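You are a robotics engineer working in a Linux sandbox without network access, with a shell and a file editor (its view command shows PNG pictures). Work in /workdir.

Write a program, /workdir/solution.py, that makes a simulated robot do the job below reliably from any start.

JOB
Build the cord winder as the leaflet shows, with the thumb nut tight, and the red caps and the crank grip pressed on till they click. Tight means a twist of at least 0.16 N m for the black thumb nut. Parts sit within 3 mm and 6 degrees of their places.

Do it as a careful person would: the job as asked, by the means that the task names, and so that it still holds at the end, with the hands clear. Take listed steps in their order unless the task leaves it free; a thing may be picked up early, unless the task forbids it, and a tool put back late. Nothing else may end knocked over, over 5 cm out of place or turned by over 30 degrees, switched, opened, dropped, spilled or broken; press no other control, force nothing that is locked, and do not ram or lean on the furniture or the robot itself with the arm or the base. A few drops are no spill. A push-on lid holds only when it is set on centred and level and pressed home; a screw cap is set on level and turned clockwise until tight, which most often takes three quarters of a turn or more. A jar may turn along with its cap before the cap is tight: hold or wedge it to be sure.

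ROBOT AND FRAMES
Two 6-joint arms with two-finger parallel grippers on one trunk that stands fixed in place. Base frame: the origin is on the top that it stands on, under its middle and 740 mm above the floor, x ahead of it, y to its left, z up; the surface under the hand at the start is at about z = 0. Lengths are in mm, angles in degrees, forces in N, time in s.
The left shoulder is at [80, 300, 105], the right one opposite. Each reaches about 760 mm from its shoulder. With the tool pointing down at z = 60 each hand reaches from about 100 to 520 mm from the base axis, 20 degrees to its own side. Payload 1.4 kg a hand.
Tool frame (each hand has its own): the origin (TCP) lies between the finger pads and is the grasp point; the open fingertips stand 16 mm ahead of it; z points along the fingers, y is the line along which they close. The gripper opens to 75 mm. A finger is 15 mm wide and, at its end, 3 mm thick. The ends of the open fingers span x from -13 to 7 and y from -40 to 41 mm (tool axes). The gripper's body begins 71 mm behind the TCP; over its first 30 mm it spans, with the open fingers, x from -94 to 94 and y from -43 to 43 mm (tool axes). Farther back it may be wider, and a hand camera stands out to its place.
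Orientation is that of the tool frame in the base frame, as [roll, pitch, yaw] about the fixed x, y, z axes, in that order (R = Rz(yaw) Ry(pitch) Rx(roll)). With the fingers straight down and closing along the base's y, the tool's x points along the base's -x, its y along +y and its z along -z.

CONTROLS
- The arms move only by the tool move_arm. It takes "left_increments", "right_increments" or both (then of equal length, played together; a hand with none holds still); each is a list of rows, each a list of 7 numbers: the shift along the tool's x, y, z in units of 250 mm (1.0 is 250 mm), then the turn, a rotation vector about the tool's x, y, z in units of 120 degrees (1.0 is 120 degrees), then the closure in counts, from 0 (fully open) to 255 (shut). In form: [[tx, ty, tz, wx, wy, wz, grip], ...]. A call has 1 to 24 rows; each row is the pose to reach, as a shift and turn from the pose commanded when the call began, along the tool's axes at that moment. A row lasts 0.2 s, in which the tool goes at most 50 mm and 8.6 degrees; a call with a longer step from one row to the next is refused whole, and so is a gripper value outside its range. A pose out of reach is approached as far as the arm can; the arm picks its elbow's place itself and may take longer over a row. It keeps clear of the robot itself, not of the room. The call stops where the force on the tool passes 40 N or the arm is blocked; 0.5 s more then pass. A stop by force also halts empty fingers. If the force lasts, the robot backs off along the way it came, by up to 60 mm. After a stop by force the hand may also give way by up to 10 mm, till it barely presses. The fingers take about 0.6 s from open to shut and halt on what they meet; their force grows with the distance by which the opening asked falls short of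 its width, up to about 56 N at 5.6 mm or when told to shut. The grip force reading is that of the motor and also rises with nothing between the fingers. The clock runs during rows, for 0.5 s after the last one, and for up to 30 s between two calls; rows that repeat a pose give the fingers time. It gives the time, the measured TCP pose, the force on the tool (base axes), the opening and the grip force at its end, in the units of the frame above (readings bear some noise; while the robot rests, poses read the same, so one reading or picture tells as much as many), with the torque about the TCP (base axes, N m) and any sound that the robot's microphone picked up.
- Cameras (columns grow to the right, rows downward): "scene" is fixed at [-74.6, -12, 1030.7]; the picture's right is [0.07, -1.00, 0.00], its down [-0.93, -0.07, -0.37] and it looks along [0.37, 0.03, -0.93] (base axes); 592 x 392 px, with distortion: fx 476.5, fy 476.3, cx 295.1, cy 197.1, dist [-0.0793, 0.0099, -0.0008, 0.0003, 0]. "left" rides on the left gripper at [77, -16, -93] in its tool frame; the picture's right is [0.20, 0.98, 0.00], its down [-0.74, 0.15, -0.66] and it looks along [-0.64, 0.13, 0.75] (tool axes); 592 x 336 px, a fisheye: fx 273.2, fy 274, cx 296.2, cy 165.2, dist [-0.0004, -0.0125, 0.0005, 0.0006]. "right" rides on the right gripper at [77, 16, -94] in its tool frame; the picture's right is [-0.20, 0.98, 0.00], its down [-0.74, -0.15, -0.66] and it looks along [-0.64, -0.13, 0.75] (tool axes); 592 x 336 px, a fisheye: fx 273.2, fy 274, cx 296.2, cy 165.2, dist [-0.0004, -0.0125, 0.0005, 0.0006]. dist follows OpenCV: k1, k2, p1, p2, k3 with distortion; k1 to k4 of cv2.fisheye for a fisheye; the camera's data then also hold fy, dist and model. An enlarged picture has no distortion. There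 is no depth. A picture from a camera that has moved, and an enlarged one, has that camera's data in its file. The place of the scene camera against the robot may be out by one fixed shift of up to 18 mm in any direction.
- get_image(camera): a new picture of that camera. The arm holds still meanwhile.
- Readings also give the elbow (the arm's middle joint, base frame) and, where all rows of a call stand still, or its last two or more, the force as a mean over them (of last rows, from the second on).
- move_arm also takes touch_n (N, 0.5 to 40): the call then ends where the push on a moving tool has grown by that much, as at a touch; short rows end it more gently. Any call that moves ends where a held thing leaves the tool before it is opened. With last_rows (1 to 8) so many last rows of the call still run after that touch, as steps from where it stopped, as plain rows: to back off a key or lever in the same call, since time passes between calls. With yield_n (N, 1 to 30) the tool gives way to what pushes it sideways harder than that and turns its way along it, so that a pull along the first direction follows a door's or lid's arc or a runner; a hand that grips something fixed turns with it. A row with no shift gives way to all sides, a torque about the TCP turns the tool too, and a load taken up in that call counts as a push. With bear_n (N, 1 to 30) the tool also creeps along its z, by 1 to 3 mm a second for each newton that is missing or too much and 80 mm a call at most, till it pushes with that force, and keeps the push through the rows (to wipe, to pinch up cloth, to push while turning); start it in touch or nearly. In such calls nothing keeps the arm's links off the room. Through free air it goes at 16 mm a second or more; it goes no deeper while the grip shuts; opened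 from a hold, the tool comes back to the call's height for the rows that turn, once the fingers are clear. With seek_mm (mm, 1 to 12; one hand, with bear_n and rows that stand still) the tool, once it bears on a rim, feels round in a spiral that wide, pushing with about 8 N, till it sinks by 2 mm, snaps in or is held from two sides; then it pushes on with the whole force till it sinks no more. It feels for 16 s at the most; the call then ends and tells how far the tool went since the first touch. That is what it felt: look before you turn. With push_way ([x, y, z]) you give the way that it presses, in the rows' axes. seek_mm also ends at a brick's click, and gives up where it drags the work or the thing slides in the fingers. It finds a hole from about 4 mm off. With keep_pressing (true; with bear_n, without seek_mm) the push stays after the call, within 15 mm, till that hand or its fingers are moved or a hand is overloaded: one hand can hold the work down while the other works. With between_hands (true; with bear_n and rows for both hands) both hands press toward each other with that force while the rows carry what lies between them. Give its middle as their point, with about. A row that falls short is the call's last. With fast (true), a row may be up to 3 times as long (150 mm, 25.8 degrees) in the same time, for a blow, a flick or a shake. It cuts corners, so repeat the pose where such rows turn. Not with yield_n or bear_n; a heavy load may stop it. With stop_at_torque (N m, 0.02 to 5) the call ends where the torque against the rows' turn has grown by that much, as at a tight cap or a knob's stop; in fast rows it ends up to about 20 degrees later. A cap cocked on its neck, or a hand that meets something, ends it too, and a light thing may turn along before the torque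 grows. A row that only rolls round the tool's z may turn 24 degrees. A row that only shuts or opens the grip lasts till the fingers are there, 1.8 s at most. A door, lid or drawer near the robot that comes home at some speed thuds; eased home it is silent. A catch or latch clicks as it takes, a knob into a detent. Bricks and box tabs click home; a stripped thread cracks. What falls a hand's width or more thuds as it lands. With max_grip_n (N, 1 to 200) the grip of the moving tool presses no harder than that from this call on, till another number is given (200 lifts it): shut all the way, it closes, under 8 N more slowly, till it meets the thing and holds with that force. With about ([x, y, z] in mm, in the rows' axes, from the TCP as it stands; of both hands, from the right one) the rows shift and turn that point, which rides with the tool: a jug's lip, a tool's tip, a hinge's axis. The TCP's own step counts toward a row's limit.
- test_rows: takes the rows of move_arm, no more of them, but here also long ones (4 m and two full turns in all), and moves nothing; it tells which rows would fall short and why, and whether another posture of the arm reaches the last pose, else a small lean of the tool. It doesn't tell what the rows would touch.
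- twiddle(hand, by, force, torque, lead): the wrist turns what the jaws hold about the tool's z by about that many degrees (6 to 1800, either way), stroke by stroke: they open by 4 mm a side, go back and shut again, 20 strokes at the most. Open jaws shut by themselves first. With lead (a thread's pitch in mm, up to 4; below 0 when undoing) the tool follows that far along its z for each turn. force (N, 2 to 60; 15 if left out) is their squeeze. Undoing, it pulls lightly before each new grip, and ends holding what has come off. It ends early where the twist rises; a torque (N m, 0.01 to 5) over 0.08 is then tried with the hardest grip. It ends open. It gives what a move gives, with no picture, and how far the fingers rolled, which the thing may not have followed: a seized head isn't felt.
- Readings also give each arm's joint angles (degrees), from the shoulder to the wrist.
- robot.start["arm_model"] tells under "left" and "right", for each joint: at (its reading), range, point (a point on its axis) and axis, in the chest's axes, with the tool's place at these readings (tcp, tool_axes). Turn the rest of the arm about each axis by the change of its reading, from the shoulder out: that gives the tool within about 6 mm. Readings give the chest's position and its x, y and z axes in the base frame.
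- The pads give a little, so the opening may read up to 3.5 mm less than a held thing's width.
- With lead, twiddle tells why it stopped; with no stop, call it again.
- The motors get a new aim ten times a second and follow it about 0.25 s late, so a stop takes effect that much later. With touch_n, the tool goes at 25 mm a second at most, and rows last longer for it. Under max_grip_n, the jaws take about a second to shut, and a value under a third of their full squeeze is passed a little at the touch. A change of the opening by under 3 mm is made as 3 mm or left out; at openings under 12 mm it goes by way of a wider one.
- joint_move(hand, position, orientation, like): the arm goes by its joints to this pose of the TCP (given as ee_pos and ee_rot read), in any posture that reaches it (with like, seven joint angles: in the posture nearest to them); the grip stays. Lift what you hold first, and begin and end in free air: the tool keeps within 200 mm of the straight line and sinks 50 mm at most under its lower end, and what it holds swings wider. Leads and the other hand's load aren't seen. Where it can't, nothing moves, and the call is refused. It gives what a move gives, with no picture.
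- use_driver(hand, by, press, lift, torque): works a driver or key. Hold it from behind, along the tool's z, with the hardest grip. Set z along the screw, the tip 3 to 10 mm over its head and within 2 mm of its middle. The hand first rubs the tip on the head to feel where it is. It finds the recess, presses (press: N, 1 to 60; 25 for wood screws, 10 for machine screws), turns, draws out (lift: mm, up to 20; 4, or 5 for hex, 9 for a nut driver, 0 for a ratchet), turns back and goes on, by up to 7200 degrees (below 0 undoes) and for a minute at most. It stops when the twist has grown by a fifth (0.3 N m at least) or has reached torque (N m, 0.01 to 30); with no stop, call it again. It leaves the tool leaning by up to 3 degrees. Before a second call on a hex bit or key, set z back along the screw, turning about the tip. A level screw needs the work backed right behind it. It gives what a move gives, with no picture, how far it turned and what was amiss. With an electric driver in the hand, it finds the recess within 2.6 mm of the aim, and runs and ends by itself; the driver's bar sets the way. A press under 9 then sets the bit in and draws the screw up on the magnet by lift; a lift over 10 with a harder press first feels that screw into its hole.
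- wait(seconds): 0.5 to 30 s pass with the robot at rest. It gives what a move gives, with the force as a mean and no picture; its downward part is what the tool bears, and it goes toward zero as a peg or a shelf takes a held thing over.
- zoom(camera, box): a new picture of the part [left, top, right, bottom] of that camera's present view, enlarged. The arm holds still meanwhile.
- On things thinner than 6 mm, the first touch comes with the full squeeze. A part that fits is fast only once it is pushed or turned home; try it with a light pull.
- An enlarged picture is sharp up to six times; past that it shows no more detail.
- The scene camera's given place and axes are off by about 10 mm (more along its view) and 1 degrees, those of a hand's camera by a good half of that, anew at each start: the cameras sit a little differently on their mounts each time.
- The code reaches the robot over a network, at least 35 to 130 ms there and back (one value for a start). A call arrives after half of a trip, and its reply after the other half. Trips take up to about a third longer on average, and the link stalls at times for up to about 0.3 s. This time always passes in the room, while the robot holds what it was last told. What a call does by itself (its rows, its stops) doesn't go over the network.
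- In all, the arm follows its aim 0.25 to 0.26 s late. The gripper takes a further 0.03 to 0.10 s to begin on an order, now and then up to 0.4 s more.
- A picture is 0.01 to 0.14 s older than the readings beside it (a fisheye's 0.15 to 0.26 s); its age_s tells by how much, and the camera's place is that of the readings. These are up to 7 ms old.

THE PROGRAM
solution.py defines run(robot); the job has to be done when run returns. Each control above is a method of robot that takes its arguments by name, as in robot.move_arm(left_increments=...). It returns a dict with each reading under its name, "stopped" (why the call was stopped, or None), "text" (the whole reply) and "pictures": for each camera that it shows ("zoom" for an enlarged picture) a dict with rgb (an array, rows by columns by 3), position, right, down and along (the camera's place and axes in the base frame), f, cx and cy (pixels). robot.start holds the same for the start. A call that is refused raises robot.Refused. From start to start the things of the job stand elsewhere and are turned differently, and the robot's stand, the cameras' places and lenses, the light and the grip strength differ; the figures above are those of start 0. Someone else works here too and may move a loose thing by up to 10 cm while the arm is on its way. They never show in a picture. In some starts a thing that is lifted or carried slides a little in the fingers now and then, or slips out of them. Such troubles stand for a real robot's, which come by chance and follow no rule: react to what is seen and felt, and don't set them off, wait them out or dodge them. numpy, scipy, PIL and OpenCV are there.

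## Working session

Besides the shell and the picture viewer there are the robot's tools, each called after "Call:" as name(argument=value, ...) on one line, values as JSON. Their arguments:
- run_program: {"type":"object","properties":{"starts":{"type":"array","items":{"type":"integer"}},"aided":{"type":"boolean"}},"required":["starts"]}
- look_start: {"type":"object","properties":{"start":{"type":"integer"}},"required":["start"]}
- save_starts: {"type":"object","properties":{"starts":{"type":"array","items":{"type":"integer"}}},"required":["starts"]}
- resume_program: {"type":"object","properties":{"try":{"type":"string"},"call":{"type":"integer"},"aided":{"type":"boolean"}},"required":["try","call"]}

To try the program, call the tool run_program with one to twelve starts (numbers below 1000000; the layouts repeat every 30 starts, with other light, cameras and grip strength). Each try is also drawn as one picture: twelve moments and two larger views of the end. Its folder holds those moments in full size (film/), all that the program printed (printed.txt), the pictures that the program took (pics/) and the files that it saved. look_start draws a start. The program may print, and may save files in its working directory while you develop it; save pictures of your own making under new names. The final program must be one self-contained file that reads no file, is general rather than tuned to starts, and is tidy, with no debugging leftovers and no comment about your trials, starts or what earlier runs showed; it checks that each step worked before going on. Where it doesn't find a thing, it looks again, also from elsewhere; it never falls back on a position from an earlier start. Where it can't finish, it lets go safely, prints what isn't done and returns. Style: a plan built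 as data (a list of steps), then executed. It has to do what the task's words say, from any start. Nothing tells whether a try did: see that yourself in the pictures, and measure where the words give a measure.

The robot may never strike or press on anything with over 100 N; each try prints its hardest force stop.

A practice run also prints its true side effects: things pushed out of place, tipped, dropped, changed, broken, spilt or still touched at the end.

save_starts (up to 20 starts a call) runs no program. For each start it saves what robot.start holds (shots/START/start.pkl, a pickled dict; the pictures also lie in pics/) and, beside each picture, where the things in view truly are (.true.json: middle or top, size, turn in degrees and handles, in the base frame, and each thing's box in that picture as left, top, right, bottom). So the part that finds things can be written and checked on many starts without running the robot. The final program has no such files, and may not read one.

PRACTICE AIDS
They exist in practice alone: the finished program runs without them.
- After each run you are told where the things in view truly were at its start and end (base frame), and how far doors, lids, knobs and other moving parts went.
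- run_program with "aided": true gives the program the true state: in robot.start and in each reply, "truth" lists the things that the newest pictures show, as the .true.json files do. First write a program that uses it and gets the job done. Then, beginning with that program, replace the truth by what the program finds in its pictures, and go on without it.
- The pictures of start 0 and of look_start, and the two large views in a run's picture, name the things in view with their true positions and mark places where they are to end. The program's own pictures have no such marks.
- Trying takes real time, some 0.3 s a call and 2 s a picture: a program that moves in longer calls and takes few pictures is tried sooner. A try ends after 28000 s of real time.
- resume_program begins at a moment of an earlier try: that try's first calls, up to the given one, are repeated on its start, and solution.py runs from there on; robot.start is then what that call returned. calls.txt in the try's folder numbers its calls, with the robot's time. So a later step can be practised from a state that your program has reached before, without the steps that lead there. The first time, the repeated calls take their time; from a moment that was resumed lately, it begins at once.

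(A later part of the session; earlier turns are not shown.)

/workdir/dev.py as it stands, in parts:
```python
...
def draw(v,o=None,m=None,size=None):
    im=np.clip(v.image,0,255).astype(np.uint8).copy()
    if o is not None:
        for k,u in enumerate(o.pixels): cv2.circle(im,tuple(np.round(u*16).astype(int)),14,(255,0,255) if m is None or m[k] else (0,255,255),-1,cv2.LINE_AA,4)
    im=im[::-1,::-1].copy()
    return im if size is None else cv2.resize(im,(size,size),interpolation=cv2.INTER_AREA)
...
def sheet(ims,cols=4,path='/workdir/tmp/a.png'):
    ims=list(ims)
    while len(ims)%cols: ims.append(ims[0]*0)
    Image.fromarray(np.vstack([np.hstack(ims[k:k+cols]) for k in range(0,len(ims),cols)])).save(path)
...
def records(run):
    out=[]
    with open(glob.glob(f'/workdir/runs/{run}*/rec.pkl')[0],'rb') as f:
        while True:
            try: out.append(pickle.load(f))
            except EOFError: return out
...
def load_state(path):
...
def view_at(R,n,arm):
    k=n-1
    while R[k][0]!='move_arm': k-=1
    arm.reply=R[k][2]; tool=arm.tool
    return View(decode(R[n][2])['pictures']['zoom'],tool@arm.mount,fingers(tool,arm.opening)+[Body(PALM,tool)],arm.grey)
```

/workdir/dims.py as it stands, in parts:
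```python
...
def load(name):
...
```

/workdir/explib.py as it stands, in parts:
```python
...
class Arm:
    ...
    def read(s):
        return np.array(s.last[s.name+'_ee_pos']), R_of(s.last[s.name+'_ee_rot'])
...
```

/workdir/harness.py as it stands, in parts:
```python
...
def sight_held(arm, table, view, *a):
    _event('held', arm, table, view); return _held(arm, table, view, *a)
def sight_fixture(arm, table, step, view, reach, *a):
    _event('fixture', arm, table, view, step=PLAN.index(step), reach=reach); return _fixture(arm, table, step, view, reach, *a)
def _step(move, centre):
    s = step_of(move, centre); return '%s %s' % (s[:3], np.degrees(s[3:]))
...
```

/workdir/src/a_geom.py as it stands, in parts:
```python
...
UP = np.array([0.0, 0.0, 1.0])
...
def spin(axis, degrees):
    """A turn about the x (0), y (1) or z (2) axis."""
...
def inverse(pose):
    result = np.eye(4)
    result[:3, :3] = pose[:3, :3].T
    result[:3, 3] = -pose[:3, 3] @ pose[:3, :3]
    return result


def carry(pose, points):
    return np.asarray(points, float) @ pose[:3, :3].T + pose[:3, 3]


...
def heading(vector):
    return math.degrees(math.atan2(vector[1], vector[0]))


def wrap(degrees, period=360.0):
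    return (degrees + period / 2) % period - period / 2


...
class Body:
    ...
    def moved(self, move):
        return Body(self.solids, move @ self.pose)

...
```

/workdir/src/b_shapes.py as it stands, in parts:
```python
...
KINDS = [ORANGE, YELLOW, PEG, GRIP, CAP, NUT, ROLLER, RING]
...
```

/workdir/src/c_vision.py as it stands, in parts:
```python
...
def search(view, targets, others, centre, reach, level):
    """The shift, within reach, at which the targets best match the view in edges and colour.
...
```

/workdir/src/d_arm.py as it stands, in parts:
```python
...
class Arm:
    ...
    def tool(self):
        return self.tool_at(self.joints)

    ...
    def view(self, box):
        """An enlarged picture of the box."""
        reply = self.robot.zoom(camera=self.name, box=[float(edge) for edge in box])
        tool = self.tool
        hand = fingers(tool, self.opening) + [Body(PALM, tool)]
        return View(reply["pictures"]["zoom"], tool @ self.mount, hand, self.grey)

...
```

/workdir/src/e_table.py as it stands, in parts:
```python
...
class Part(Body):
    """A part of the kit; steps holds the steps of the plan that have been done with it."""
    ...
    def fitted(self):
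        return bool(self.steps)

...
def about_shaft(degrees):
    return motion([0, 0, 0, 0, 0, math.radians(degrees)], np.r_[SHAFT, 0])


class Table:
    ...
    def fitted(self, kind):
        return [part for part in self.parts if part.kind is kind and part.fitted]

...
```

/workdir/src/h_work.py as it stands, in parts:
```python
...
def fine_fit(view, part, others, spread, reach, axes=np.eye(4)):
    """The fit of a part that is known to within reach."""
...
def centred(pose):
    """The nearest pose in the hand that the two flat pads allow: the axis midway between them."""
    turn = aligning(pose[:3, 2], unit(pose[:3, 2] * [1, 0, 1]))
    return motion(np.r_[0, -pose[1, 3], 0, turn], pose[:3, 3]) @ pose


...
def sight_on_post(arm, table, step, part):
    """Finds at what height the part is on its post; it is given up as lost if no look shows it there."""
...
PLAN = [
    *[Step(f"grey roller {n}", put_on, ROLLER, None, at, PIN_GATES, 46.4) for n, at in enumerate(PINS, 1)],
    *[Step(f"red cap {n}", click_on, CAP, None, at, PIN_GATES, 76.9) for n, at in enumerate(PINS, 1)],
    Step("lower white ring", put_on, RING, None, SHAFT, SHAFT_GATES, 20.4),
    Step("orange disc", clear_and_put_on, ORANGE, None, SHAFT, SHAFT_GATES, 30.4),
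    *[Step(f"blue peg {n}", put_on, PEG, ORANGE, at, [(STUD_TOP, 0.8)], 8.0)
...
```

Call:
run_program(starts=[30,31,32,33,34,35,37,38], aided=true)

```text
start 30: the program ran to its end; ended at 922 s after 593 calls; force stops 0; side effects: none; picture: runs/026_start30/film.png
truly, at the start (base frame, mm): orange disc middle [220.0, 218.0, 16.0], turned -95.0 degrees; yellow disc middle [274.0, -310.0, 14.0], turned -92.0 degrees; white ring middle [504.0, 40.0, 5.0], turned -77.0 degrees; white ring middle [461.0, -28.0, 5.0], turned -55.0 degrees; blue peg middle [336.0, 276.0, 31.0], turned -78.0 degrees; blue peg middle [398.0, 213.0, 31.0], turned -121.0 degrees; blue peg middle [463.0, 133.0, 31.0], turned -80.0 degrees; blue peg middle [529.0, 298.0, 31.0], turned -121.0 degrees; blue peg middle [468.0, 241.0, 31.0], turned -53.0 degrees; blue peg middle [410.0, 148.0, 31.0], turned -58.0 degrees; grey roller middle [446.0, -265.0, 15.0], turned -83.0 degrees; grey roller middle [469.0, -324.0, 15.0], turned -93.0 degrees; black thumb nut middle [450.0, -116.0, 9.0], turned -111.0 degrees; green crank grip middle [506.0, -93.0, 20.0], turned -108.0 degrees; red cap middle [415.0, -338.0, 8.0], turned -60.0 degrees; red cap middle [530.0, -189.0, 8.0], turned -108.0 degrees
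truly, at the end (base frame, mm): orange disc middle [333.0, -5.0, 46.0], turned -90.0 degrees; yellow disc middle [333.0, -5.0, 102.0], turned -31.0 degrees; white ring middle [333.0, -5.0, 121.0], turned -97.0 degrees; white ring middle [333.0, -5.0, 25.0], turned -38.0 degrees; blue peg middle [378.0, -31.0, 69.0], turned -80.0 degrees; blue peg middle [333.0, -56.0, 69.0], turned -168.0 degrees; blue peg middle [334.0, 48.0, 69.0], turned -72.0 degrees; blue peg middle [288.0, 22.0, 69.0], turned 147.0 degrees; blue peg middle [288.0, -30.0, 69.0], turned -92.0 degrees; blue peg middle [378.0, 21.0, 69.0], turned -96.0 degrees; grey roller middle [354.0, -145.0, 61.0], turned -59.0 degrees; grey roller middle [312.0, -145.0, 61.0], turned -77.0 degrees; black thumb nut middle [333.0, -5.0, 136.0], turned -100.0 degrees; green crank grip middle [303.0, -56.0, 116.0], turned -78.0 degrees; red cap middle [354.0, -145.0, 85.0], turned -26.0 degrees; red cap middle [312.0, -145.0, 85.0], turned -89.0 degrees
yellow disc: the yellow disc hangs 12 mm above its seat
The cord winder is built.

start 31: the program ran to its end; ended at 989 s after 632 calls; force stops 0; side effects: none; picture: runs/026_start31/film.png
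truly, at the start (base frame, mm): orange disc middle [265.0, 194.0, 16.0], turned -121.0 degrees; yellow disc middle [295.0, -356.0, 14.0], turned -118.0 degrees; white ring middle [453.0, 38.0, 5.0], turned -93.0 degrees; white ring middle [487.0, -32.0, 5.0], turned -94.0 degrees; blue peg middle [434.0, 299.0, 31.0], turned -120.0 degrees; blue peg middle [445.0, 181.0, 31.0], turned -87.0 degrees; blue peg middle [451.0, 97.0, 31.0], turned -126.0 degrees; blue peg middle [408.0, 223.0, 31.0], turned -111.0 degrees; blue peg middle [402.0, 137.0, 31.0], turned -61.0 degrees; blue peg middle [498.0, 124.0, 31.0], turned -111.0 degrees; grey roller middle [466.0, -229.0, 15.0], turned -112.0 degrees; grey roller middle [466.0, -291.0, 15.0], turned -100.0 degrees; black thumb nut middle [452.0, -87.0, 9.0], turned -75.0 degrees; green crank grip middle [426.0, -172.0, 20.0], turned -86.0 degrees; red cap middle [466.0, -176.0, 8.0], turned -117.0 degrees; red cap middle [525.0, -324.0, 8.0], turned -124.0 degrees
truly, at the end (base frame, mm): orange disc middle [333.0, -5.0, 46.0], turned -152.0 degrees; yellow disc middle [333.0, -5.0, 102.0], turned -32.0 degrees; white ring middle [333.0, -5.0, 25.0], turned -109.0 degrees; white ring middle [333.0, -5.0, 121.0], turned -88.0 degrees; blue peg middle [331.0, -56.0, 69.0], turned 170.0 degrees; blue peg middle [287.0, -29.0, 69.0], turned -123.0 degrees; blue peg middle [335.0, 48.0, 69.0], turned -122.0 degrees; blue peg middle [377.0, -32.0, 69.0], turned -105.0 degrees; blue peg middle [380.0, 20.0, 69.0], turned -106.0 degrees; blue peg middle [290.0, 23.0, 69.0], turned 173.0 degrees; grey roller middle [312.0, -145.0, 61.0], turned -110.0 degrees; grey roller middle [354.0, -145.0, 61.0], turned -75.0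 degrees; black thumb nut middle [333.0, -5.0, 136.0], turned -84.0 degrees; green crank grip middle [301.0, -55.0, 116.0], turned -61.0 degrees; red cap middle [354.0, -145.0, 85.0], turned -107.0 degrees; red cap middle [312.0, -145.0, 85.0], turned -91.0 degrees
yellow disc: the right arm can't reach there
thumb nut on the shaft: the black thumb nut hangs 3 mm above its seat
The cord winder is built.

start 32: the program ran to its end; ended at 925 s after 613 calls; force stops 0; side effects: none; picture: runs/026_start32/film.png
truly, at the start (base frame, mm): orange disc middle [251.0, 225.0, 16.0], turned -124.0 degrees; yellow disc middle [229.0, -284.0, 14.0], turned -117.0 degrees; white ring middle [498.0, 31.0, 5.0], turned -93.0 degrees; white ring middle [443.0, 12.0, 5.0], turned -56.0 degrees; blue peg middle [388.0, 246.0, 31.0], turned -112.0 degrees; blue peg middle [402.0, 109.0, 31.0], turned -86.0 degrees; blue peg middle [518.0, 84.0, 31.0], turned -78.0 degrees; blue peg middle [455.0, 307.0, 31.0], turned -102.0 degrees; blue peg middle [466.0, 238.0, 31.0], turned -52.0 degrees; blue peg middle [404.0, 160.0, 31.0], turned -93.0 degrees; grey roller middle [382.0, -270.0, 15.0], turned -54.0 degrees; grey roller middle [400.0, -378.0, 15.0], turned -78.0 degrees; black thumb nut middle [438.0, -112.0, 9.0], turned -90.0 degrees; green crank grip middle [522.0, -39.0, 20.0], turned -66.0 degrees; red cap middle [579.0, -236.0, 8.0], turned -103.0 degrees; red cap middle [457.0, -293.0, 8.0], turned -78.0 degrees
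truly, at the end (base frame, mm): orange disc middle [333.0, -5.0, 46.0], turned -152.0 degrees; yellow disc middle [333.0, -5.0, 102.0], turned -32.0 degrees; white ring middle [333.0, -5.0, 121.0], turned -99.0 degrees; white ring middle [334.0, -5.0, 25.0], turned 148.0 degrees; blue peg middle [378.0, -32.0, 69.0], turned -109.0 degrees; blue peg middle [379.0, 20.0, 69.0], turned -136.0 degrees; blue peg middle [289.0, 23.0, 69.0], turned -83.0 degrees; blue peg middle [288.0, -29.0, 69.0], turned -155.0 degrees; blue peg middle [335.0, 48.0, 69.0], turned -75.0 degrees; blue peg middle [332.0, -56.0, 69.0], turned -149.0 degrees; grey roller middle [354.0, -145.0, 61.0], turned -31.0 degrees; grey roller middle [312.0, -145.0, 61.0], turned -52.0 degrees; black thumb nut middle [333.0, -5.0, 136.0], turned -80.0 degrees; green crank grip middle [302.0, -56.0, 116.0], turned -50.0 degrees; red cap middle [312.0, -145.0, 85.0], turned -106.0 degrees; red cap middle [354.0, -145.0, 85.0], turned -50.0 degrees
lower white ring: the white ring hangs 7 mm above its seat
lower white ring: a white ring had to be moved to get a good hold of it
The cord winder is built.

start 33: the program ran to its end; ended at 1014 s after 660 calls; force stops 0; side effects: none; picture: runs/026_start33/film.png
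truly, at the start (base frame, mm): orange disc middle [305.0, 232.0, 16.0], turned -71.0 degrees; yellow disc middle [264.0, -313.0, 14.0], turned -104.0 degrees; white ring middle [505.0, 41.0, 5.0], turned -77.0 degrees; white ring middle [459.0, -36.0, 5.0], turned -69.0 degrees; blue peg middle [445.0, 257.0, 31.0], turned -69.0 degrees; blue peg middle [464.0, 182.0, 31.0], turned -79.0 degrees; blue peg middle [353.0, 108.0, 31.0], turned -89.0 degrees; blue peg middle [435.0, 315.0, 31.0], turned -118.0 degrees; blue peg middle [449.0, 140.0, 31.0], turned -120.0 degrees; blue peg middle [490.0, 143.0, 31.0], turned -79.0 degrees; grey roller middle [404.0, -234.0, 15.0], turned -107.0 degrees; grey roller middle [574.0, -259.0, 15.0], turned -58.0 degrees; black thumb nut middle [489.0, -100.0, 9.0], turned -56.0 degrees; green crank grip middle [506.0, -31.0, 20.0], turned -94.0 degrees; red cap middle [451.0, -171.0, 8.0], turned -114.0 degrees; red cap middle [519.0, -336.0, 8.0], turned -86.0 degrees
truly, at the end (base frame, mm): orange disc middle [333.0, -5.0, 46.0], turned -153.0 degrees; yellow disc middle [333.0, -5.0, 102.0], turned -93.0 degrees; white ring middle [333.0, -5.0, 121.0], turned -83.0 degrees; white ring middle [333.0, -5.0, 25.0], turned -20.0 degrees; blue peg middle [380.0, 18.0, 69.0], turned -135.0 degrees; blue peg middle [336.0, 46.0, 69.0], turned -77.0 degrees; blue peg middle [377.0, -33.0, 69.0], turned -63.0 degrees; blue peg middle [331.0, -57.0, 69.0], turned 168.0 degrees; blue peg middle [287.0, -29.0, 69.0], turned -160.0 degrees; blue peg middle [290.0, 23.0, 69.0], turned -89.0 degrees; grey roller middle [354.0, -145.0, 61.0], turned -90.0 degrees; grey roller middle [312.0, -145.0, 61.0], turned -51.0 degrees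; black thumb nut middle [333.0, -5.0, 136.0], turned -46.0 degrees; green crank grip middle [274.0, -1.0, 116.0], turned -80.0 degrees; red cap middle [354.0, -145.0, 85.0], turned -106.0 degrees; red cap middle [312.0, -145.0, 85.0], turned -49.0 degrees
lower white ring: a white ring isn't where it was
orange disc: a orange disc isn't where it was
yellow disc: the right arm was stopped: stopped in row 5 (right hand): the held thing left the tool; the commanded pose is now the measured one
The cord winder is built.

start 34: the program ran to its end; ended at 1073 s after 736 calls; force stops 0; side effects: none; picture: runs/026_start34/film.png
truly, at the start (base frame, mm): orange disc middle [197.0, 175.0, 16.0], turned -97.0 degrees; yellow disc middle [294.0, -293.0, 14.0], turned -108.0 degrees; white ring middle [449.0, 38.0, 5.0], turned -81.0 degrees; white ring middle [488.0, -32.0, 5.0], turned -126.0 degrees; blue peg middle [365.0, 146.0, 31.0], turned -65.0 degrees; blue peg middle [418.0, 227.0, 31.0], turned -90.0 degrees; blue peg middle [404.0, 117.0, 31.0], turned -87.0 degrees; blue peg middle [520.0, 272.0, 31.0], turned -85.0 degrees; blue peg middle [511.0, 232.0, 31.0], turned -124.0 degrees; blue peg middle [473.0, 156.0, 31.0], turned -58.0 degrees; grey roller middle [523.0, -128.0, 15.0], turned -54.0 degrees; grey roller middle [464.0, -265.0, 15.0], turned -77.0 degrees; black thumb nut middle [461.0, -102.0, 9.0], turned -66.0 degrees; green crank grip middle [466.0, -184.0, 20.0], turned -95.0 degrees; red cap middle [550.0, -269.0, 8.0], turned -96.0 degrees; red cap middle [555.0, -231.0, 8.0], turned -104.0 degrees
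truly, at the end (base frame, mm): orange disc middle [333.0, -5.0, 46.0], turned -151.0 degrees; yellow disc middle [333.0, -5.0, 102.0], turned -91.0 degrees; white ring middle [333.0, -5.0, 25.0], turned -100.0 degrees; white ring middle [333.0, -5.0, 121.0], turned -118.0 degrees; blue peg middle [378.0, -32.0, 69.0], turned -44.0 degrees; blue peg middle [333.0, -57.0, 69.0], turned -71.0 degrees; blue peg middle [379.0, 20.0, 69.0], turned -129.0 degrees; blue peg middle [289.0, 22.0, 69.0], turned -113.0 degrees; blue peg middle [334.0, 47.0, 69.0], turned -139.0 degrees; blue peg middle [288.0, -30.0, 69.0], turned -43.0 degrees; grey roller middle [312.0, -145.0, 61.0], turned -63.0 degrees; grey roller middle [354.0, -145.0, 61.0], turned -54.0 degrees; black thumb nut middle [333.0, -5.0, 136.0], turned -74.0 degrees; green crank grip middle [273.0, -4.0, 116.0], turned -56.0 degrees; red cap middle [354.0, -145.0, 85.0], turned -72.0 degrees; red cap middle [312.0, -145.0, 85.0], turned -81.0 degrees
lower white ring: the white ring doesn't go onto its post
blue peg 4: the blue peg hangs 3 mm above its seat
The cord winder is built.

start 35: the program ran to its end; ended at 895 s after 596 calls; force stops 0; side effects: none; picture: runs/026_start35/film.png
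truly, at the start (base frame, mm): orange disc middle [197.0, 149.0, 16.0], turned -118.0 degrees; yellow disc middle [225.0, -338.0, 14.0], turned -115.0 degrees; white ring middle [441.0, 75.0, 5.0], turned -109.0 degrees; white ring middle [461.0, 21.0, 5.0], turned -77.0 degrees; blue peg middle [548.0, 200.0, 31.0], turned -104.0 degrees; blue peg middle [398.0, 163.0, 31.0], turned -69.0 degrees; blue peg middle [514.0, 26.0, 31.0], turned -83.0 degrees; blue peg middle [432.0, 270.0, 31.0], turned -63.0 degrees; blue peg middle [461.0, 163.0, 31.0], turned -78.0 degrees; blue peg middle [400.0, 212.0, 31.0], turned -118.0 degrees; grey roller middle [461.0, -226.0, 15.0], turned -90.0 degrees; grey roller middle [375.0, -350.0, 15.0], turned -103.0 degrees; black thumb nut middle [474.0, -84.0, 9.0], turned -111.0 degrees; green crank grip middle [395.0, -260.0, 20.0], turned -103.0 degrees; red cap middle [540.0, -247.0, 8.0], turned -120.0 degrees; red cap middle [425.0, -392.0, 8.0], turned -53.0 degrees
truly, at the end (base frame, mm): orange disc middle [333.0, -5.0, 46.0], turned -149.0 degrees; yellow disc middle [333.0, -5.0, 102.0], turned -29.0 degrees; white ring middle [333.0, -5.0, 25.0], turned -131.0 degrees; white ring middle [333.0, -5.0, 121.0], turned -51.0 degrees; blue peg middle [332.0, 48.0, 69.0], turned -116.0 degrees; blue peg middle [334.0, -56.0, 69.0], turned -108.0 degrees; blue peg middle [288.0, 21.0, 69.0], turned -93.0 degrees; blue peg middle [378.0, 23.0, 69.0], turned -130.0 degrees; blue peg middle [289.0, -31.0, 69.0], turned -113.0 degrees; blue peg middle [379.0, -29.0, 69.0], turned -108.0 degrees; grey roller middle [312.0, -145.0, 61.0], turned -80.0 degrees; grey roller middle [354.0, -145.0, 61.0], turned -66.0 degrees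; black thumb nut middle [333.0, -5.0, 136.0], turned -83.0 degrees; green crank grip middle [304.0, -57.0, 116.0], turned -67.0 degrees; red cap middle [312.0, -145.0, 85.0], turned -96.0 degrees; red cap middle [354.0, -145.0, 85.0], turned -14.0 degrees
The cord winder is built.

start 37: the program ran to its end; ended at 884 s after 574 calls; force stops 0; side effects: none; picture: runs/026_start37/film.png
truly, at the start (base frame, mm): orange disc middle [230.0, 218.0, 16.0], turned -119.0 degrees; yellow disc middle [254.0, -323.0, 14.0], turned -57.0 degrees; white ring middle [463.0, 82.0, 5.0], turned -100.0 degrees; white ring middle [438.0, 28.0, 5.0], turned -69.0 degrees; blue peg middle [382.0, 240.0, 31.0], turned -80.0 degrees; blue peg middle [377.0, 185.0, 31.0], turned -121.0 degrees; blue peg middle [366.0, 125.0, 31.0], turned -86.0 degrees; blue peg middle [550.0, 237.0, 31.0], turned -79.0 degrees; blue peg middle [508.0, 226.0, 31.0], turned -86.0 degrees; blue peg middle [450.0, 133.0, 31.0], turned -91.0 degrees; grey roller middle [406.0, -243.0, 15.0], turned -126.0 degrees; grey roller middle [438.0, -314.0, 15.0], turned -113.0 degrees; black thumb nut middle [480.0, -76.0, 9.0], turned -100.0 degrees; green crank grip middle [464.0, -126.0, 20.0], turned -90.0 degrees; red cap middle [480.0, -244.0, 8.0], turned -58.0 degrees; red cap middle [385.0, -305.0, 8.0], turned -105.0 degrees
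truly, at the end (base frame, mm): orange disc middle [333.0, -5.0, 46.0], turned -143.0 degrees; yellow disc middle [333.0, -5.0, 102.0], turned 37.0 degrees; white ring middle [333.0, -5.0, 121.0], turned -119.0 degrees; white ring middle [333.0, -5.0, 25.0], turned -83.0 degrees; blue peg middle [380.0, -25.0, 69.0], turned -78.0 degrees; blue peg middle [339.0, -56.0, 69.0], turned -167.0 degrees; blue peg middle [374.0, 27.0, 69.0], turned -116.0 degrees; blue peg middle [285.0, 16.0, 69.0], turned -94.0 degrees; blue peg middle [291.0, -35.0, 69.0], turned -113.0 degrees; grey roller middle [354.0, -145.0, 61.0], turned -107.0 degrees; grey roller middle [312.0, -145.0, 61.0], turned -99.0 degrees; black thumb nut middle [333.0, -5.0, 136.0], turned -101.0 degrees; green crank grip middle [369.0, -53.0, 116.0], turned -95.0 degrees; red cap middle [312.0, -145.0, 85.0], turned -44.0 degrees; red cap middle [354.0, -145.0, 85.0], turned -77.0 degrees
red cap 2: a red cap isn't where it was
The cord winder is built.

start 38: the program ran to its end; ended at 845 s after 558 calls; force stops 0; side effects: none; picture: runs/026_start38/film.png
truly, at the start (base frame, mm): orange disc middle [223.0, 208.0, 16.0], turned -108.0 degrees; yellow disc middle [239.0, -339.0, 14.0], turned -114.0 degrees; white ring middle [487.0, 38.0, 5.0], turned -104.0 degrees; white ring middle [432.0, 6.0, 5.0], turned -89.0 degrees; blue peg middle [362.0, 251.0, 31.0], turned -119.0 degrees; blue peg middle [431.0, 195.0, 31.0], turned -100.0 degrees; blue peg middle [450.0, 97.0, 31.0], turned -59.0 degrees; blue peg middle [434.0, 154.0, 31.0], turned -111.0 degrees; blue peg middle [490.0, 206.0, 31.0], turned -116.0 degrees; blue peg middle [517.0, 85.0, 31.0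], turned -98.0 degrees; grey roller middle [464.0, -233.0, 15.0], turned -115.0 degrees; grey roller middle [388.0, -335.0, 15.0], turned -88.0 degrees; black thumb nut middle [459.0, -85.0, 9.0], turned -113.0 degrees; green crank grip middle [496.0, -177.0, 20.0], turned -64.0 degrees; red cap middle [471.0, -305.0, 8.0], turned -83.0 degrees; red cap middle [520.0, -324.0, 8.0], turned -99.0 degrees
truly, at the end (base frame, mm): orange disc middle [334.0, -5.0, 46.0], turned -155.0 degrees; yellow disc middle [333.0, -5.0, 102.0], turned -35.0 degrees; white ring middle [333.0, -5.0, 121.0], turned -112.0 degrees; white ring middle [333.0, -5.0, 25.0], turned -91.0 degrees; blue peg middle [376.0, -35.0, 69.0], turned -118.0 degrees; blue peg middle [329.0, -56.0, 69.0], turned -158.0 degrees; blue peg middle [338.0, 47.0, 69.0], turned -59.0 degrees; blue peg middle [380.0, 17.0, 69.0], turned -162.0 degrees; blue peg middle [287.0, -27.0, 69.0], turned -159.0 degrees; blue peg middle [291.0, 25.0, 69.0], turned -106.0 degrees; grey roller middle [312.0, -145.0, 61.0], turned -113.0 degrees; grey roller middle [354.0, -145.0, 61.0], turned -54.0 degrees; black thumb nut middle [333.0, -5.0, 136.0], turned -117.0 degrees; green crank grip middle [298.0, -54.0, 116.0], turned -34.0 degrees; red cap middle [354.0, -145.0, 85.0], turned -53.0 degrees; red cap middle [312.0, -145.0, 85.0], turned -68.0 degrees
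The cord winder is built.
```

```bash
cd /workdir && python3 - <<'E'
exec(open('/workdir/dev.py').read())
R=records('026_start37')
last={}
for n,(nm,k,r) in enumerate(R):
    if r.get('truth'):
        pegs=[t['centre'] for t in r['truth'] if t['name']=='blue peg']
        if len(pegs)==6: last=(n,nm,pegs)
print(last,len(R))
print([(n,nm,len(r.get('truth',[]))) for n,(nm,k,r) in enumerate(R)][100:112]); print(R[105][2]['truth'][:2])
E
for s in 30 31 32 33 34; do echo == $s; grep -B7 -A5 'TROUBLE' runs/026_start$s/out.txt | grep -v 'state\|miss\|reel q' | cut -c1-150; done
```

```text
(574, 'move_arm', [[380.0, -25.0, 69.0], [339.0, -56.0, 69.0], [374.0, 27.0, 69.0], [285.0, 16.0, 69.0], [327.0, 47.0, 69.0], [291.0, -35.0, 69.0]]) 575
[(100, 'zoom', 16), (101, 'move_arm', 16), (102, 'move_arm', 16), (103, 'zoom', 16), (104, 'move_arm', 16), (105, 'zoom', 16), (106, 'move_arm', 16), (107, 'move_arm', 16), (108, 'move_arm', 16), (109, 'zoom', 16), (110, 'move_arm', 16), (111, 'zoom', 16)]
[{'name': 'orange disc', 'centre': [230.0, 218.0, 16.0], 'size': [150.0, 150.0, 32.0], 'yaw': -119.0, 'tilt': 0, 'foot_top_z': [0.0, 32.0]}, {'name': 'yellow disc', 'centre': [254.0, -323.0, 14.0], 'size': [150.0, 150.0, 28.0], 'yaw': -57.0, 'tilt': 0, 'foot_top_z': [0.0, 28.0]}]
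== 30
[389 503] PLUNGE yellow disc 126.7 [-0.91  0.2  -6.21] F [0.0, -0.4, -0.2] 
[390 505] lowered to seat-1.0: +12.4 [-1.03  0.35] F [2.2, 1.6, 4.8] w 28.9
[391 506] lowered to seat-6.0: +11.6 [-0.65  1.43] F [0.6, 0.3, 7.4] w 28.9
[392 508] lowered to seat-12.0: +11.2 [-0.18  1.4 ] F [1.6, 0.8, 11.8] w 28.9
[396 513] fixture q 0.44 n 27 [0.95 1.32 0.48] [-0.01  0.05  0.  ]
[396 513] SEATED yellow disc q 0.63 +11.9
[396 513] TROUBLE the yellow disc hangs 12 mm above its seat 
[396 513] STEP yellow disc left [ 0. 55.] tilt 27 bearings -30 -30 rating -1.2
[400 522] sight yellow disc [0.21 0.33 0.57] merit 0.81 q 0.85
[402 525] sight yellow disc [0.13 0.9  0.4 ] merit 0.82 q 0.84
[404 527] closed 28.9 [ 0.54 -0.47  0.39]
== 31
[354 471] SEATED blue peg 6 q 0.86 +0.1
[356 471] STEP yellow disc right [ -35.73 -297.9 ] tilt 27 bearings -12 13 rating -0.9
[360 479] sight yellow disc [ 1.14 -0.37  1.61] merit 0.59 q 0.61
[362 481] sight yellow disc [ 0.05 -0.69  1.77] merit 0.62 q 0.65
[364 484] closed 28.8 [-0.28 -0.32 -0.78]
[366 485] held q 0.62 (13, 4) change [ 0.05 -0.39 -0.1 ] [ 0.   -0.16  0.04] at [ 7.6  -0.02 26.54] lean 1.0 w 28.8
[366 485] TROUBLE the right arm can't reach there 
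[371 494] put down yellow disc [  49.97 -265.24    1.92] lean 0.3
[374 497] STEP yellow disc right [  49.97 -265.24] tilt 27 bearings 16 64 rating -1.2
[377 500] sight yellow disc [-0.27 -0.83  2.3 ] merit 0.82 q 0.85
[379 502] sight yellow disc [-0.2   1.38  2.06] merit 0.62 q 0.84
--
[478 642] PLUNGE thumb nut on the shaft 140.8 [ 0.49  0.84 -6.72] F [0.2, -1.4, 1.9] 
[479 643] lowered to seat-1.0: +0.0 [1.27 0.65] F [2.4, 2.9, 2.9] w 33.0
[483 647] fixture q 0.75 n 278 [ 1.29 -0.89 -1.01] [ 0.21 -0.23 -0.01]
[483 647] SEATED thumb nut on the shaft q 0.62 +2.6
[483 647] TROUBLE the black thumb nut hangs 3 mm above its seat 
[483 647] STEP thumb nut on the shaft right [ 0. 55.] tilt 27 bearings 67 67 rating 0.0
[486 651] sight black thumb nut [-1.11  0.27 -1.43] merit 0.75 q 0.82
[488 653] sight black thumb nut [-2.36 -1.13 -0.12] merit 0.49 q 0.54
[490 656] closed 34.0 [0.08 0.32 0.95]
== 32
[187 220] fixture q 0.76 n 270 [ 0.52 -0.04 -0.53] [ 0.1  -0.09  0.05]
[188 222] PLUNGE lower white ring 126.7 [-2.5   0.45 -4.54] F [2.1, -1.1, 2.8] BLOCKED
[189 224] PLUNGE lower white ring 126.7 [-2.35  0.77 -8.45] F [-1.5, 2.8, -1.2] 
[190 227] lowered to seat+51.9: +50.3 [-1.85  1.01] F [1.3, -2.7, 0.6] w 28.4
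[194 232] fixture q 0.77 n 298 [ 4.78 -5.08 -7.85] [ 0.24  0.06 -0.01]
[194 232] SEATED lower white ring q 0.81 +7.1
[194 232] TROUBLE the white ring hangs 7 mm above its seat 
[194 232] ASIDE white ring right [ 0. 55.] tilt -21 rating -18.4
[199 247] sight white ring [ 0.22 -3.75 -3.25] merit 0.00 q 0.86
[201 249] sight white ring [ 0.21  0.01 -4.2 ] merit 0.00 q 0.79
[203 251] closed 29.0 [-0.46  0.88 -0.44]
[205 253] held q 0.79 (13, 4) change [-0.02 -0.25  0.02] [ 0.31 -0.95  0.12] at [-1.94  0.17 18.71] lean 0.9 w 29.0
[209 268] put down white ring [  65.14 -251.04    5.09] lean 0.5
[211 271] TROUBLE a white ring had to be moved to get a good hold of it 
[211 271] STEP lower white ring right [  65.14 -251.04] tilt 20 bearings -21 29 rating 0.0
[214 274] sight white ring [ 1.8  -0.82  2.25] merit 0.45 q 0.74
[216 276] sight white ring [-0.19 -1.89  1.89] merit 0.46 q 0.66
[218 279] closed 28.7 [-0.9   0.46  1.04]
== 33
[157 196] SEATED red cap 2 q 0.84 +0.4
[157 196] STEP lower white ring right [125.98  23.9 ] tilt 20 bearings 34 47 rating 0.0
[160 200] sight white ring [-0.37  1.33  1.45] merit 0.38 q 0.77
[160 200] sight green crank grip [2.53 3.32 1.14] merit 0.47 q 0.82
[160 200] sight black thumb nut [0.21 1.08 1.78] merit 0.59 q 0.85
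[162 202] sight white ring [14.63  7.98 -2.95] merit 0.03 q 0.15
[162 202] TROUBLE a white ring isn't where it was 
[165 205] white ring 0.25 [132.  27.   5.] [127.09  25.26] 0.33
[165 205] STEP lower white ring right [127.09  25.26] tilt 27 bearings 24 67 rating -0.4
[168 209] sight white ring [ 0.37 -1.52  2.08] merit 0.27 q 0.72
[168 209] sight green crank grip [3.82 0.76 2.18] merit 0.46 q 0.82
--
[209 267] sight blue peg [-0.63 -1.69  0.75] merit 0.69 q 0.78
[211 269] sight blue peg [-0.24  1.    1.54] merit 0.53 q 0.79
[213 272] closed 19.0 [-0.25 -0.02  0.95]
[215 274] held q 0.95 (0, 0.5) change [-0.52 -0.02  0.44] [0.22 0.5  0.03] at [10.9   0.16 43.15] lean 0.9 w 19.0
[218 279] put down blue peg [ 50.15 198.93   0.85] lean 0.4
[221 282] STEP orange disc left [-28.51 291.28] tilt 20 bearings -16 -35 rating -0.1
[224 285] sight orange disc [-19.74  33.58   1.26] merit 0.02 q 0.08
[224 285] TROUBLE a orange disc isn't where it was 
[227 289] orange disc 0.49 [-51. 375.   4.] [-44.95 377.24] 0.68
[228 289] STEP orange disc left [-44.95 377.24] tilt 27 bearings 25 -53 rating -0.3
[231 292] sight orange disc [0.83 0.02 1.35] merit 0.56 q 0.61
[233 294] sight orange disc [-0.07 -0.03  1.49] merit 0.70 q 0.76
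--
[428 559] SEATED blue peg 6 q 0.93 +0.0
[430 559] STEP yellow disc right [ -67.43 -253.88] tilt 20 bearings -14 57 rating -1.3
[434 566] sight yellow disc [ 1.11 -0.78  0.71] merit 0.82 q 0.86
[436 568] sight yellow disc [ 0.06 -0.66  0.99] merit 0.81 q 0.84
[438 571] closed 29.3 [-0.74  0.05 -1.07]
[439 573] STOPPED stopped in row 5 (right hand): the held thing left the tool; the commanded pose is now the measured one 0.0  [ -72.16 -253.97   52.7
[439 573] TROUBLE the right arm was stopped: stopped in row 5 (right hand): the held thing left the tool; the commanded pose is now the measured one 
[440 573] LOST yellow disc [ -72.16 -253.97   52.76] 
[443 576] yellow disc 0.5 [ -69. -255.    4.] [ -70.9  -255.52] 0.85
[448 576] STEP yellow disc right [ -70.9  -255.52] tilt 27 bearings 35 47 rating -0.4
[451 580] sight yellow disc [ 0.86 -0.08  1.18] merit 0.84 q 0.86
== 34
[274 311] PLUNGE lower white ring 126.7 [-2.73  2.9  13.49] F [-4.9, 6.1, 15.0] BLOCKED
[275 313] PLUNGE lower white ring 126.7 [-3.    2.73 13.2 ] F [-5.3, 5.1, 17.3] BLOCKED
[277 315] held q 0.55 (0, 0.5) change [ 0.08 -0.03 -0.16] [ 0.17  0.11 -0.07] at [ 5.67  0.09 15.93] lean 0.2 w 27.9
[277 315] fixture q 0.71 n 319 [-0.81 -0.75 -0.07] [-0.06 -0.06 -0.16]
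[278 317] PLUNGE lower white ring 126.7 [-2.56  3.56 13.68] F [-4.9, 5.4, 14.8] BLOCKED
[279 319] PLUNGE lower white ring 126.7 [-2.74  3.37 13.41] F [-4.6, 5.7, 16.6] BLOCKED
[279 319] TROUBLE the white ring doesn't go onto its post 
[285 331] put down white ring [ 62.4  380.26   3.37] lean 0.5
[288 335] STEP lower white ring left [ 62.4  380.26] tilt 27 bearings 23 -29 rating 0.0
[291 337] sight white ring [ 3.53 -0.82  1.05] merit 0.38 q 0.72
[293 339] sight white ring [-0.2   1.53  0.99] merit 0.07 q 0.63
--
[447 540] PLUNGE blue peg 4 23.5 [ -0.02   0.67 -10.88] F [-1.4, 2.7, -0.5] 
[448 541] lowered to seat-1.0: -0.6 [ 0.87 -0.36] F [2.2, -3.6, 2.1] w 18.9
[452 545] fixture q 0.42 n 491 [ 2.22 -2.9  -4.53] [-1.15 -1.51  0.37]
[452 545] SEATED blue peg 4 q 0.78 +3.2
[452 545] TROUBLE the blue peg hangs 3 mm above its seat 
[452 545] STEP blue peg 4 right [-45.47  29.77] tilt 27 bearings 40 90 rating -0.6
[456 556] sight blue peg [-2.39  1.24 -1.96] merit 0.00 q 0.59
[458 557] sight blue peg [ 2.72  0.71 -2.71] merit 0.22 q 0.89
[460 560] closed 18.9 [ 0.1   0.   -1.12]
```

```bash
cd /workdir && cat > bench.py <<'E'
# bench.py [kinds regex] [patch.py]: errors of the held part's place against the truth, look by look
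import os; os.environ['OMP_NUM_THREADS']=os.environ['OPENBLAS_NUM_THREADS']='1'
exec(open('/workdir/dev.py').read())
import re,multiprocessing as mp
cv2.setNumThreads(1)
pat=sys.argv[1] if len(sys.argv)>1 else '.'
for f in sys.argv[2:]: exec(open(f).read())
VERB=os.environ.get('V'); OFF=np.array([333,-60,0.])
if not VERB:
    def dbg(*a): pass
def events(run):
    out=[]
    with open(glob.glob(f'/workdir/runs/{run}*/events.pkl')[0],'rb') as f:
        while True:
            try: out.append(pickle.load(f))
            except EOFError: return out
def set_table(table,e):
    table.parts=[]
    for k,pose,st in e['parts']:
        p=Part(KINDS[k],pose.copy()); p.steps=[PLAN[t] for t in st]; table.parts.append(p)
def truth_of(R,n,kind,near):
    c=[np.array(t['centre'])-OFF for t in R[n][2]['truth'] if t['name']==kind.name]
    return min(c,key=lambda p:np.linalg.norm(p-near))
def one(run):
    R=records(run); E=events(run); arms,table=load_state(glob.glob(f'/workdir/runs/{run}*/state_00.pkl')[0]); out=[]
    seqs=[]
    for i,e in enumerate(E):
        if e['what']=='held' and (i==0 or not E[i-1]['load'] or E[i-1]['what']=='held'): seqs.append([])
        if seqs: seqs[-1].append(e)
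    for seq in seqs:
        kind=KINDS[seq[0]['load'][0]]
        if not re.search(pat,kind.name) or len(seq)<3: continue
        if os.environ.get('N') and not seq[0]['n']<=int(os.environ['N'])<=seq[-1]['n']: continue
        arm=[a for a in arms if a.name==seq[0]['arm']][0]; arm.load=Part(kind,seq[0]['load'][1].copy()); k=0; view=None
        for i,e in enumerate(seq):
            if e['arm']!=arm.name: break
            if i<2: arm.stand=e['stand']; set_table(table,e)
            if view is None or view.n!=e['n']: view=view_at(R,e['n'],arm); view.n=e['n']
            if VERB: print('--',e['n'],e['what'])
            if not e['load']:
                step=PLAN[e['step']]; arm.load=None; set_table(table,e); part=table.parts[-1]
                arm.view_of=lambda *a:view
                try: h=sight_on_post(arm,table,step,part)
                except Exception as x: h=np.nan
                p=step.pose(table,0)[:3,3]; t=truth_of(R,e['n'],kind,p+UP*(step.seat+kind.height/2))
                out.append((run,e['n'],kind.name,'seat',0,np.r_[(p-t)[:2],p[2]+h+kind.height/2-t[2]],0)); break
            if e['what']=='held':
                try: sight_held(arm,table,view,*((i==0,) if sight_held.__code__.co_argcount>3 else ()))
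                except Trouble: out.append((run,e['n'],kind.name,'fail',0,np.zeros(3),0))
            else:
                step=PLAN[e['step']]; sight_fixture(arm,table,step,view,e['reach'])
                m=arm.load.moved(arm.tool); m=carry(m.pose,(0,0,kind.height/2)); t=truth_of(R,e['n'],kind,m); err=m-t
                if step.carrier:
                    c=table.fitted(step.carrier)[0]; ty=[x['yaw'] for x in R[e['n']][2]['truth'] if x['name']==step.carrier.name][0]
                    dy=wrap(heading(c.pose[:2,0])-ty-90,60); at=step.pose(table,0)[:3,3]; err=err-(at-carry(about_shaft(-dy),at))
                b=heading(-arm.tool[:2,0]); err=carry(spin(2,-b),err); err[1]*=arm.side
                out.append((run,e['n'],kind.name,'look',k,err,m[2]-kind.height/2-step.pose(table,0)[2,3]-step.top)); k+=1
                if VERB: print('ERR',err)
    return out
runs=os.environ.get('RUNS','026_start30 026_start31 026_start32 026_start33 026_start34 026_start35 026_start37 026_start38').split()
if __name__=='__main__':
    t0=time.time()
    with mp.Pool(2) as pool: A=sum(pool.map(one,runs,1),[])
    pickle.dump(A,open('tmp/bench.pkl','wb'))
    for kind in KINDS:
        for label,sel in (('wide',lambda a:a[3]=='look' and a[4]==0),('fine',lambda a:a[3]=='look' and 0<a[4]<4),('late',lambda a:a[3]=='look' and a[4]>=4),('seat',lambda a:a[3]=='seat')):
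            B=[a for a in A if a[2]==kind.name and sel(a)]
            if B:
                X=np.array([a[5] for a in B]); w=B[np.argmax(np.nan_to_num(np.linalg.norm(X,axis=1),nan=99))]
                print('%-16s %s n=%3d'%(kind.name,label,len(B)),'mean',np.nanmean(X,0).round(1),'sd',np.nanstd(X,0).round(1),'worst',w[5].round(1),w[0][-2:],w[1])
    print('fails',[(a[0],a[1],a[2]) for a in A if a[3]=='fail'],'time %.0f'%(time.time()-t0))
E
python3 bench.py
```

```text
orange disc      wide n=  8 mean [ 0.7 -0.6  1.1] sd [1.3 0.9 0.4] worst [3.7 0.5 0.6] 37 204
orange disc      fine n= 22 mean [0.6 0.1 1.1] sd [1.4 0.8 0.7] worst [4.  1.5 0.2] 37 206
orange disc      late n=  7 mean [ 0.3 -0.2  1.3] sd [0.8 0.6 0.6] worst [2.3 0.8 0.8] 32 260
orange disc      seat n=  8 mean [-0.1  0.   0.9] sd [0.3 0.  0.8] worst [0.  0.  2.3] 30 208
yellow disc      wide n=  9 mean [ 0.1 -1.3  0.8] sd [1.  1.4 0.3] worst [ 1.2 -3.6  0.5] 31 387
yellow disc      fine n= 25 mean [ 0.3 -0.5  0.9] sd [1.2 1.2 0.6] worst [3.7 1.3 0.5] 30 412
yellow disc      late n=  8 mean [-0.4 -0.9  0.5] sd [0.9 0.6 1. ] worst [-2.3 -0.9 -1.7] 35 402
yellow disc      seat n=  9 mean [0.  0.  0.1] sd [0.  0.  0.6] worst [ 0.   0.  -0.9] 33 475
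blue peg         wide n= 49 mean [ 1.3  0.1 -0.3] sd [0.6 0.3 0.4] worst [ 3.4 -0.  -0.9] 34 371
blue peg         fine n=112 mean [ 1.2  0.2 -0.3] sd [0.8 0.4 0.4] worst [ 3.4  0.5 -0.6] 34 377
blue peg         late n= 46 mean [ 1.4  0.2 -0.3] sd [0.8 0.4 0.3] worst [ 2.7  0.8 -0.1] 38 237
blue peg         seat n= 49 mean [ 0.3 -0.2  0.4] sd [0.7 0.8 0.6] worst [-2.9 -4.9  nan] 34 383
green crank grip wide n=  8 mean [ 0.6 -0.1 -0.1] sd [0.7 0.4 0.5] worst [ 1.9 -0.3 -1.2] 32 600
green crank grip fine n= 17 mean [ 0.6 -0.1  0.2] sd [0.5 0.9 0.4] worst [ 0.9  2.  -0.6] 30 579
green crank grip late n=  2 mean [ 0.9 -0.6  0.1] sd [0.2 0.1 0.2] worst [ 1.  -0.7  0.3] 34 726
green crank grip seat n=  8 mean [-0.6 -1.1  0.4] sd [0.7 0.8 0.5] worst [-1.6 -3.   0.1] 33 659
red cap          wide n= 16 mean [0.9 0.3 0. ] sd [0.9 0.4 0.7] worst [ 2.7  0.8 -0.3] 32 125
red cap          fine n= 34 mean [1.1 0.3 0. ] sd [0.5 0.3 0.4] worst [ 2.1  0.5 -0.1] 33 118
red cap          late n=  1 mean [0.5 0.7 0.9] sd [0. 0. 0.] worst [0.5 0.7 0.9] 30 141
red cap          seat n= 16 mean [0.  0.  0.5] sd [0.  0.  0.2] worst [0.  0.  1.1] 38 149
black thumb nut  wide n=  9 mean [0.9 0.1 0.6] sd [0.7 0.4 0.5] worst [2.2 0.1 1.6] 35 455
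black thumb nut  fine n= 19 mean [ 1.8  0.  -0.7] sd [0.4 0.4 0.3] worst [ 2.4  0.6 -1. ] 38 431
black thumb nut  late n=  3 mean [ 2.1 -0.1 -0.6] sd [0.3 0.1 0.2] worst [ 2.3 -0.1 -0.7] 31 473
black thumb nut  seat n=  9 mean [0.  0.  0.5] sd [0.  0.  0.7] worst [0.  0.  1.9] 31 483
grey roller      wide n= 16 mean [0.3 0.3 0.2] sd [0.9 0.3 0.7] worst [-3.   0.1  2.6] 35 102
grey roller      fine n= 37 mean [ 0.  -0.   0.2] sd [0.5 0.2 0.4] worst [1.3 0.1 1.3] 30 92
grey roller      late n=  6 mean [0.2 0.1 0.4] sd [0.3 0.2 0.3] worst [ 0.7 -0.1  0.8] 35 83
grey roller      seat n= 16 mean [0.  0.  0.7] sd [0.  0.  0.3] worst [0.  0.  1.4] 35 114
white ring       wide n= 18 mean [-1.3  0.   2.1] sd [0.5 0.4 0.5] worst [-2.   0.2  2.7] 34 160
white ring       fine n= 49 mean [-2.3 -0.2  2.4] sd [1.  0.3 1.5] worst [-4.8 -0.6  9.9] 34 167
white ring       late n= 76 mean [-5.2 -0.3  9.5] sd [2.1 0.3 5.5] worst [-7.  -0.2 14.2] 34 241
white ring       seat n= 17 mean [0.  0.1 1.4] sd [0.  0.2 1.4] worst [ 0.  0. nan] 34 328
fails [('026_start34', 299, 'white ring')] time 158
```

```bash
cd /workdir && cat > t14.py <<'E'
import sys; args=sys.argv[1:]; sys.argv=sys.argv[:1]
exec(open('/workdir/bench.py').read().split("if __name__")[0])
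ims=[]
for run in args[1:]:
    R=records(run); E=events(run); arms,table=load_state(glob.glob(f'/workdir/runs/{run}*/state_00.pkl')[0])
    for i,e in enumerate(E):
        if e['what']=='held' and (i==0 or not E[i-1]['load']) and args[0] in KINDS[e['load'][0]].name:
            arm=[a for a in arms if a.name==e['arm']][0]; arm.stand=e['stand']; v=view_at(R,e['n'],arm); kind=KINDS[e['load'][0]]
            part=Part(kind,arm.tool@centred(e['load'][1]))
            fit=fine_fit(v,part,[],[2,.3,2,.01,.01,.01],1,arm.tool)
            print(run,e['n'],fit.quality,_step(inverse(arm.tool)@fit.move@arm.tool,e['load'][1][:3,3]))
            ims.append(draw(v,fit.outlines[0],fit.matched,600)); break
sheet(ims,3)
E
python3 t14.py ring 026_start30 026_start31 026_start32 026_start34 026_start35 026_start37
```

```text
026_start30 160 0.5941320293398533 [ 0.28  0.18 -1.3 ] [ 0. -0. -0.]
026_start31 165 0.6850961538461539 [ 0.66 -0.04 -0.81] [-0. -0.  0.]
026_start32 180 0.6322418136020151 [ 0.34 -0.1  -0.61] [ 0. -0. -0.]
026_start34 158 0.6314496314496314 [ 0.68  0.01 -1.19] [-0. -0.  0.]
026_start35 171 0.6416040100250626 [ 0.29 -0.11 -1.09] [-0. -0.  0.]
026_start37 165 0.6618004866180048 [ 0.27 -0.13 -0.96] [-0. -0.  0.]
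```

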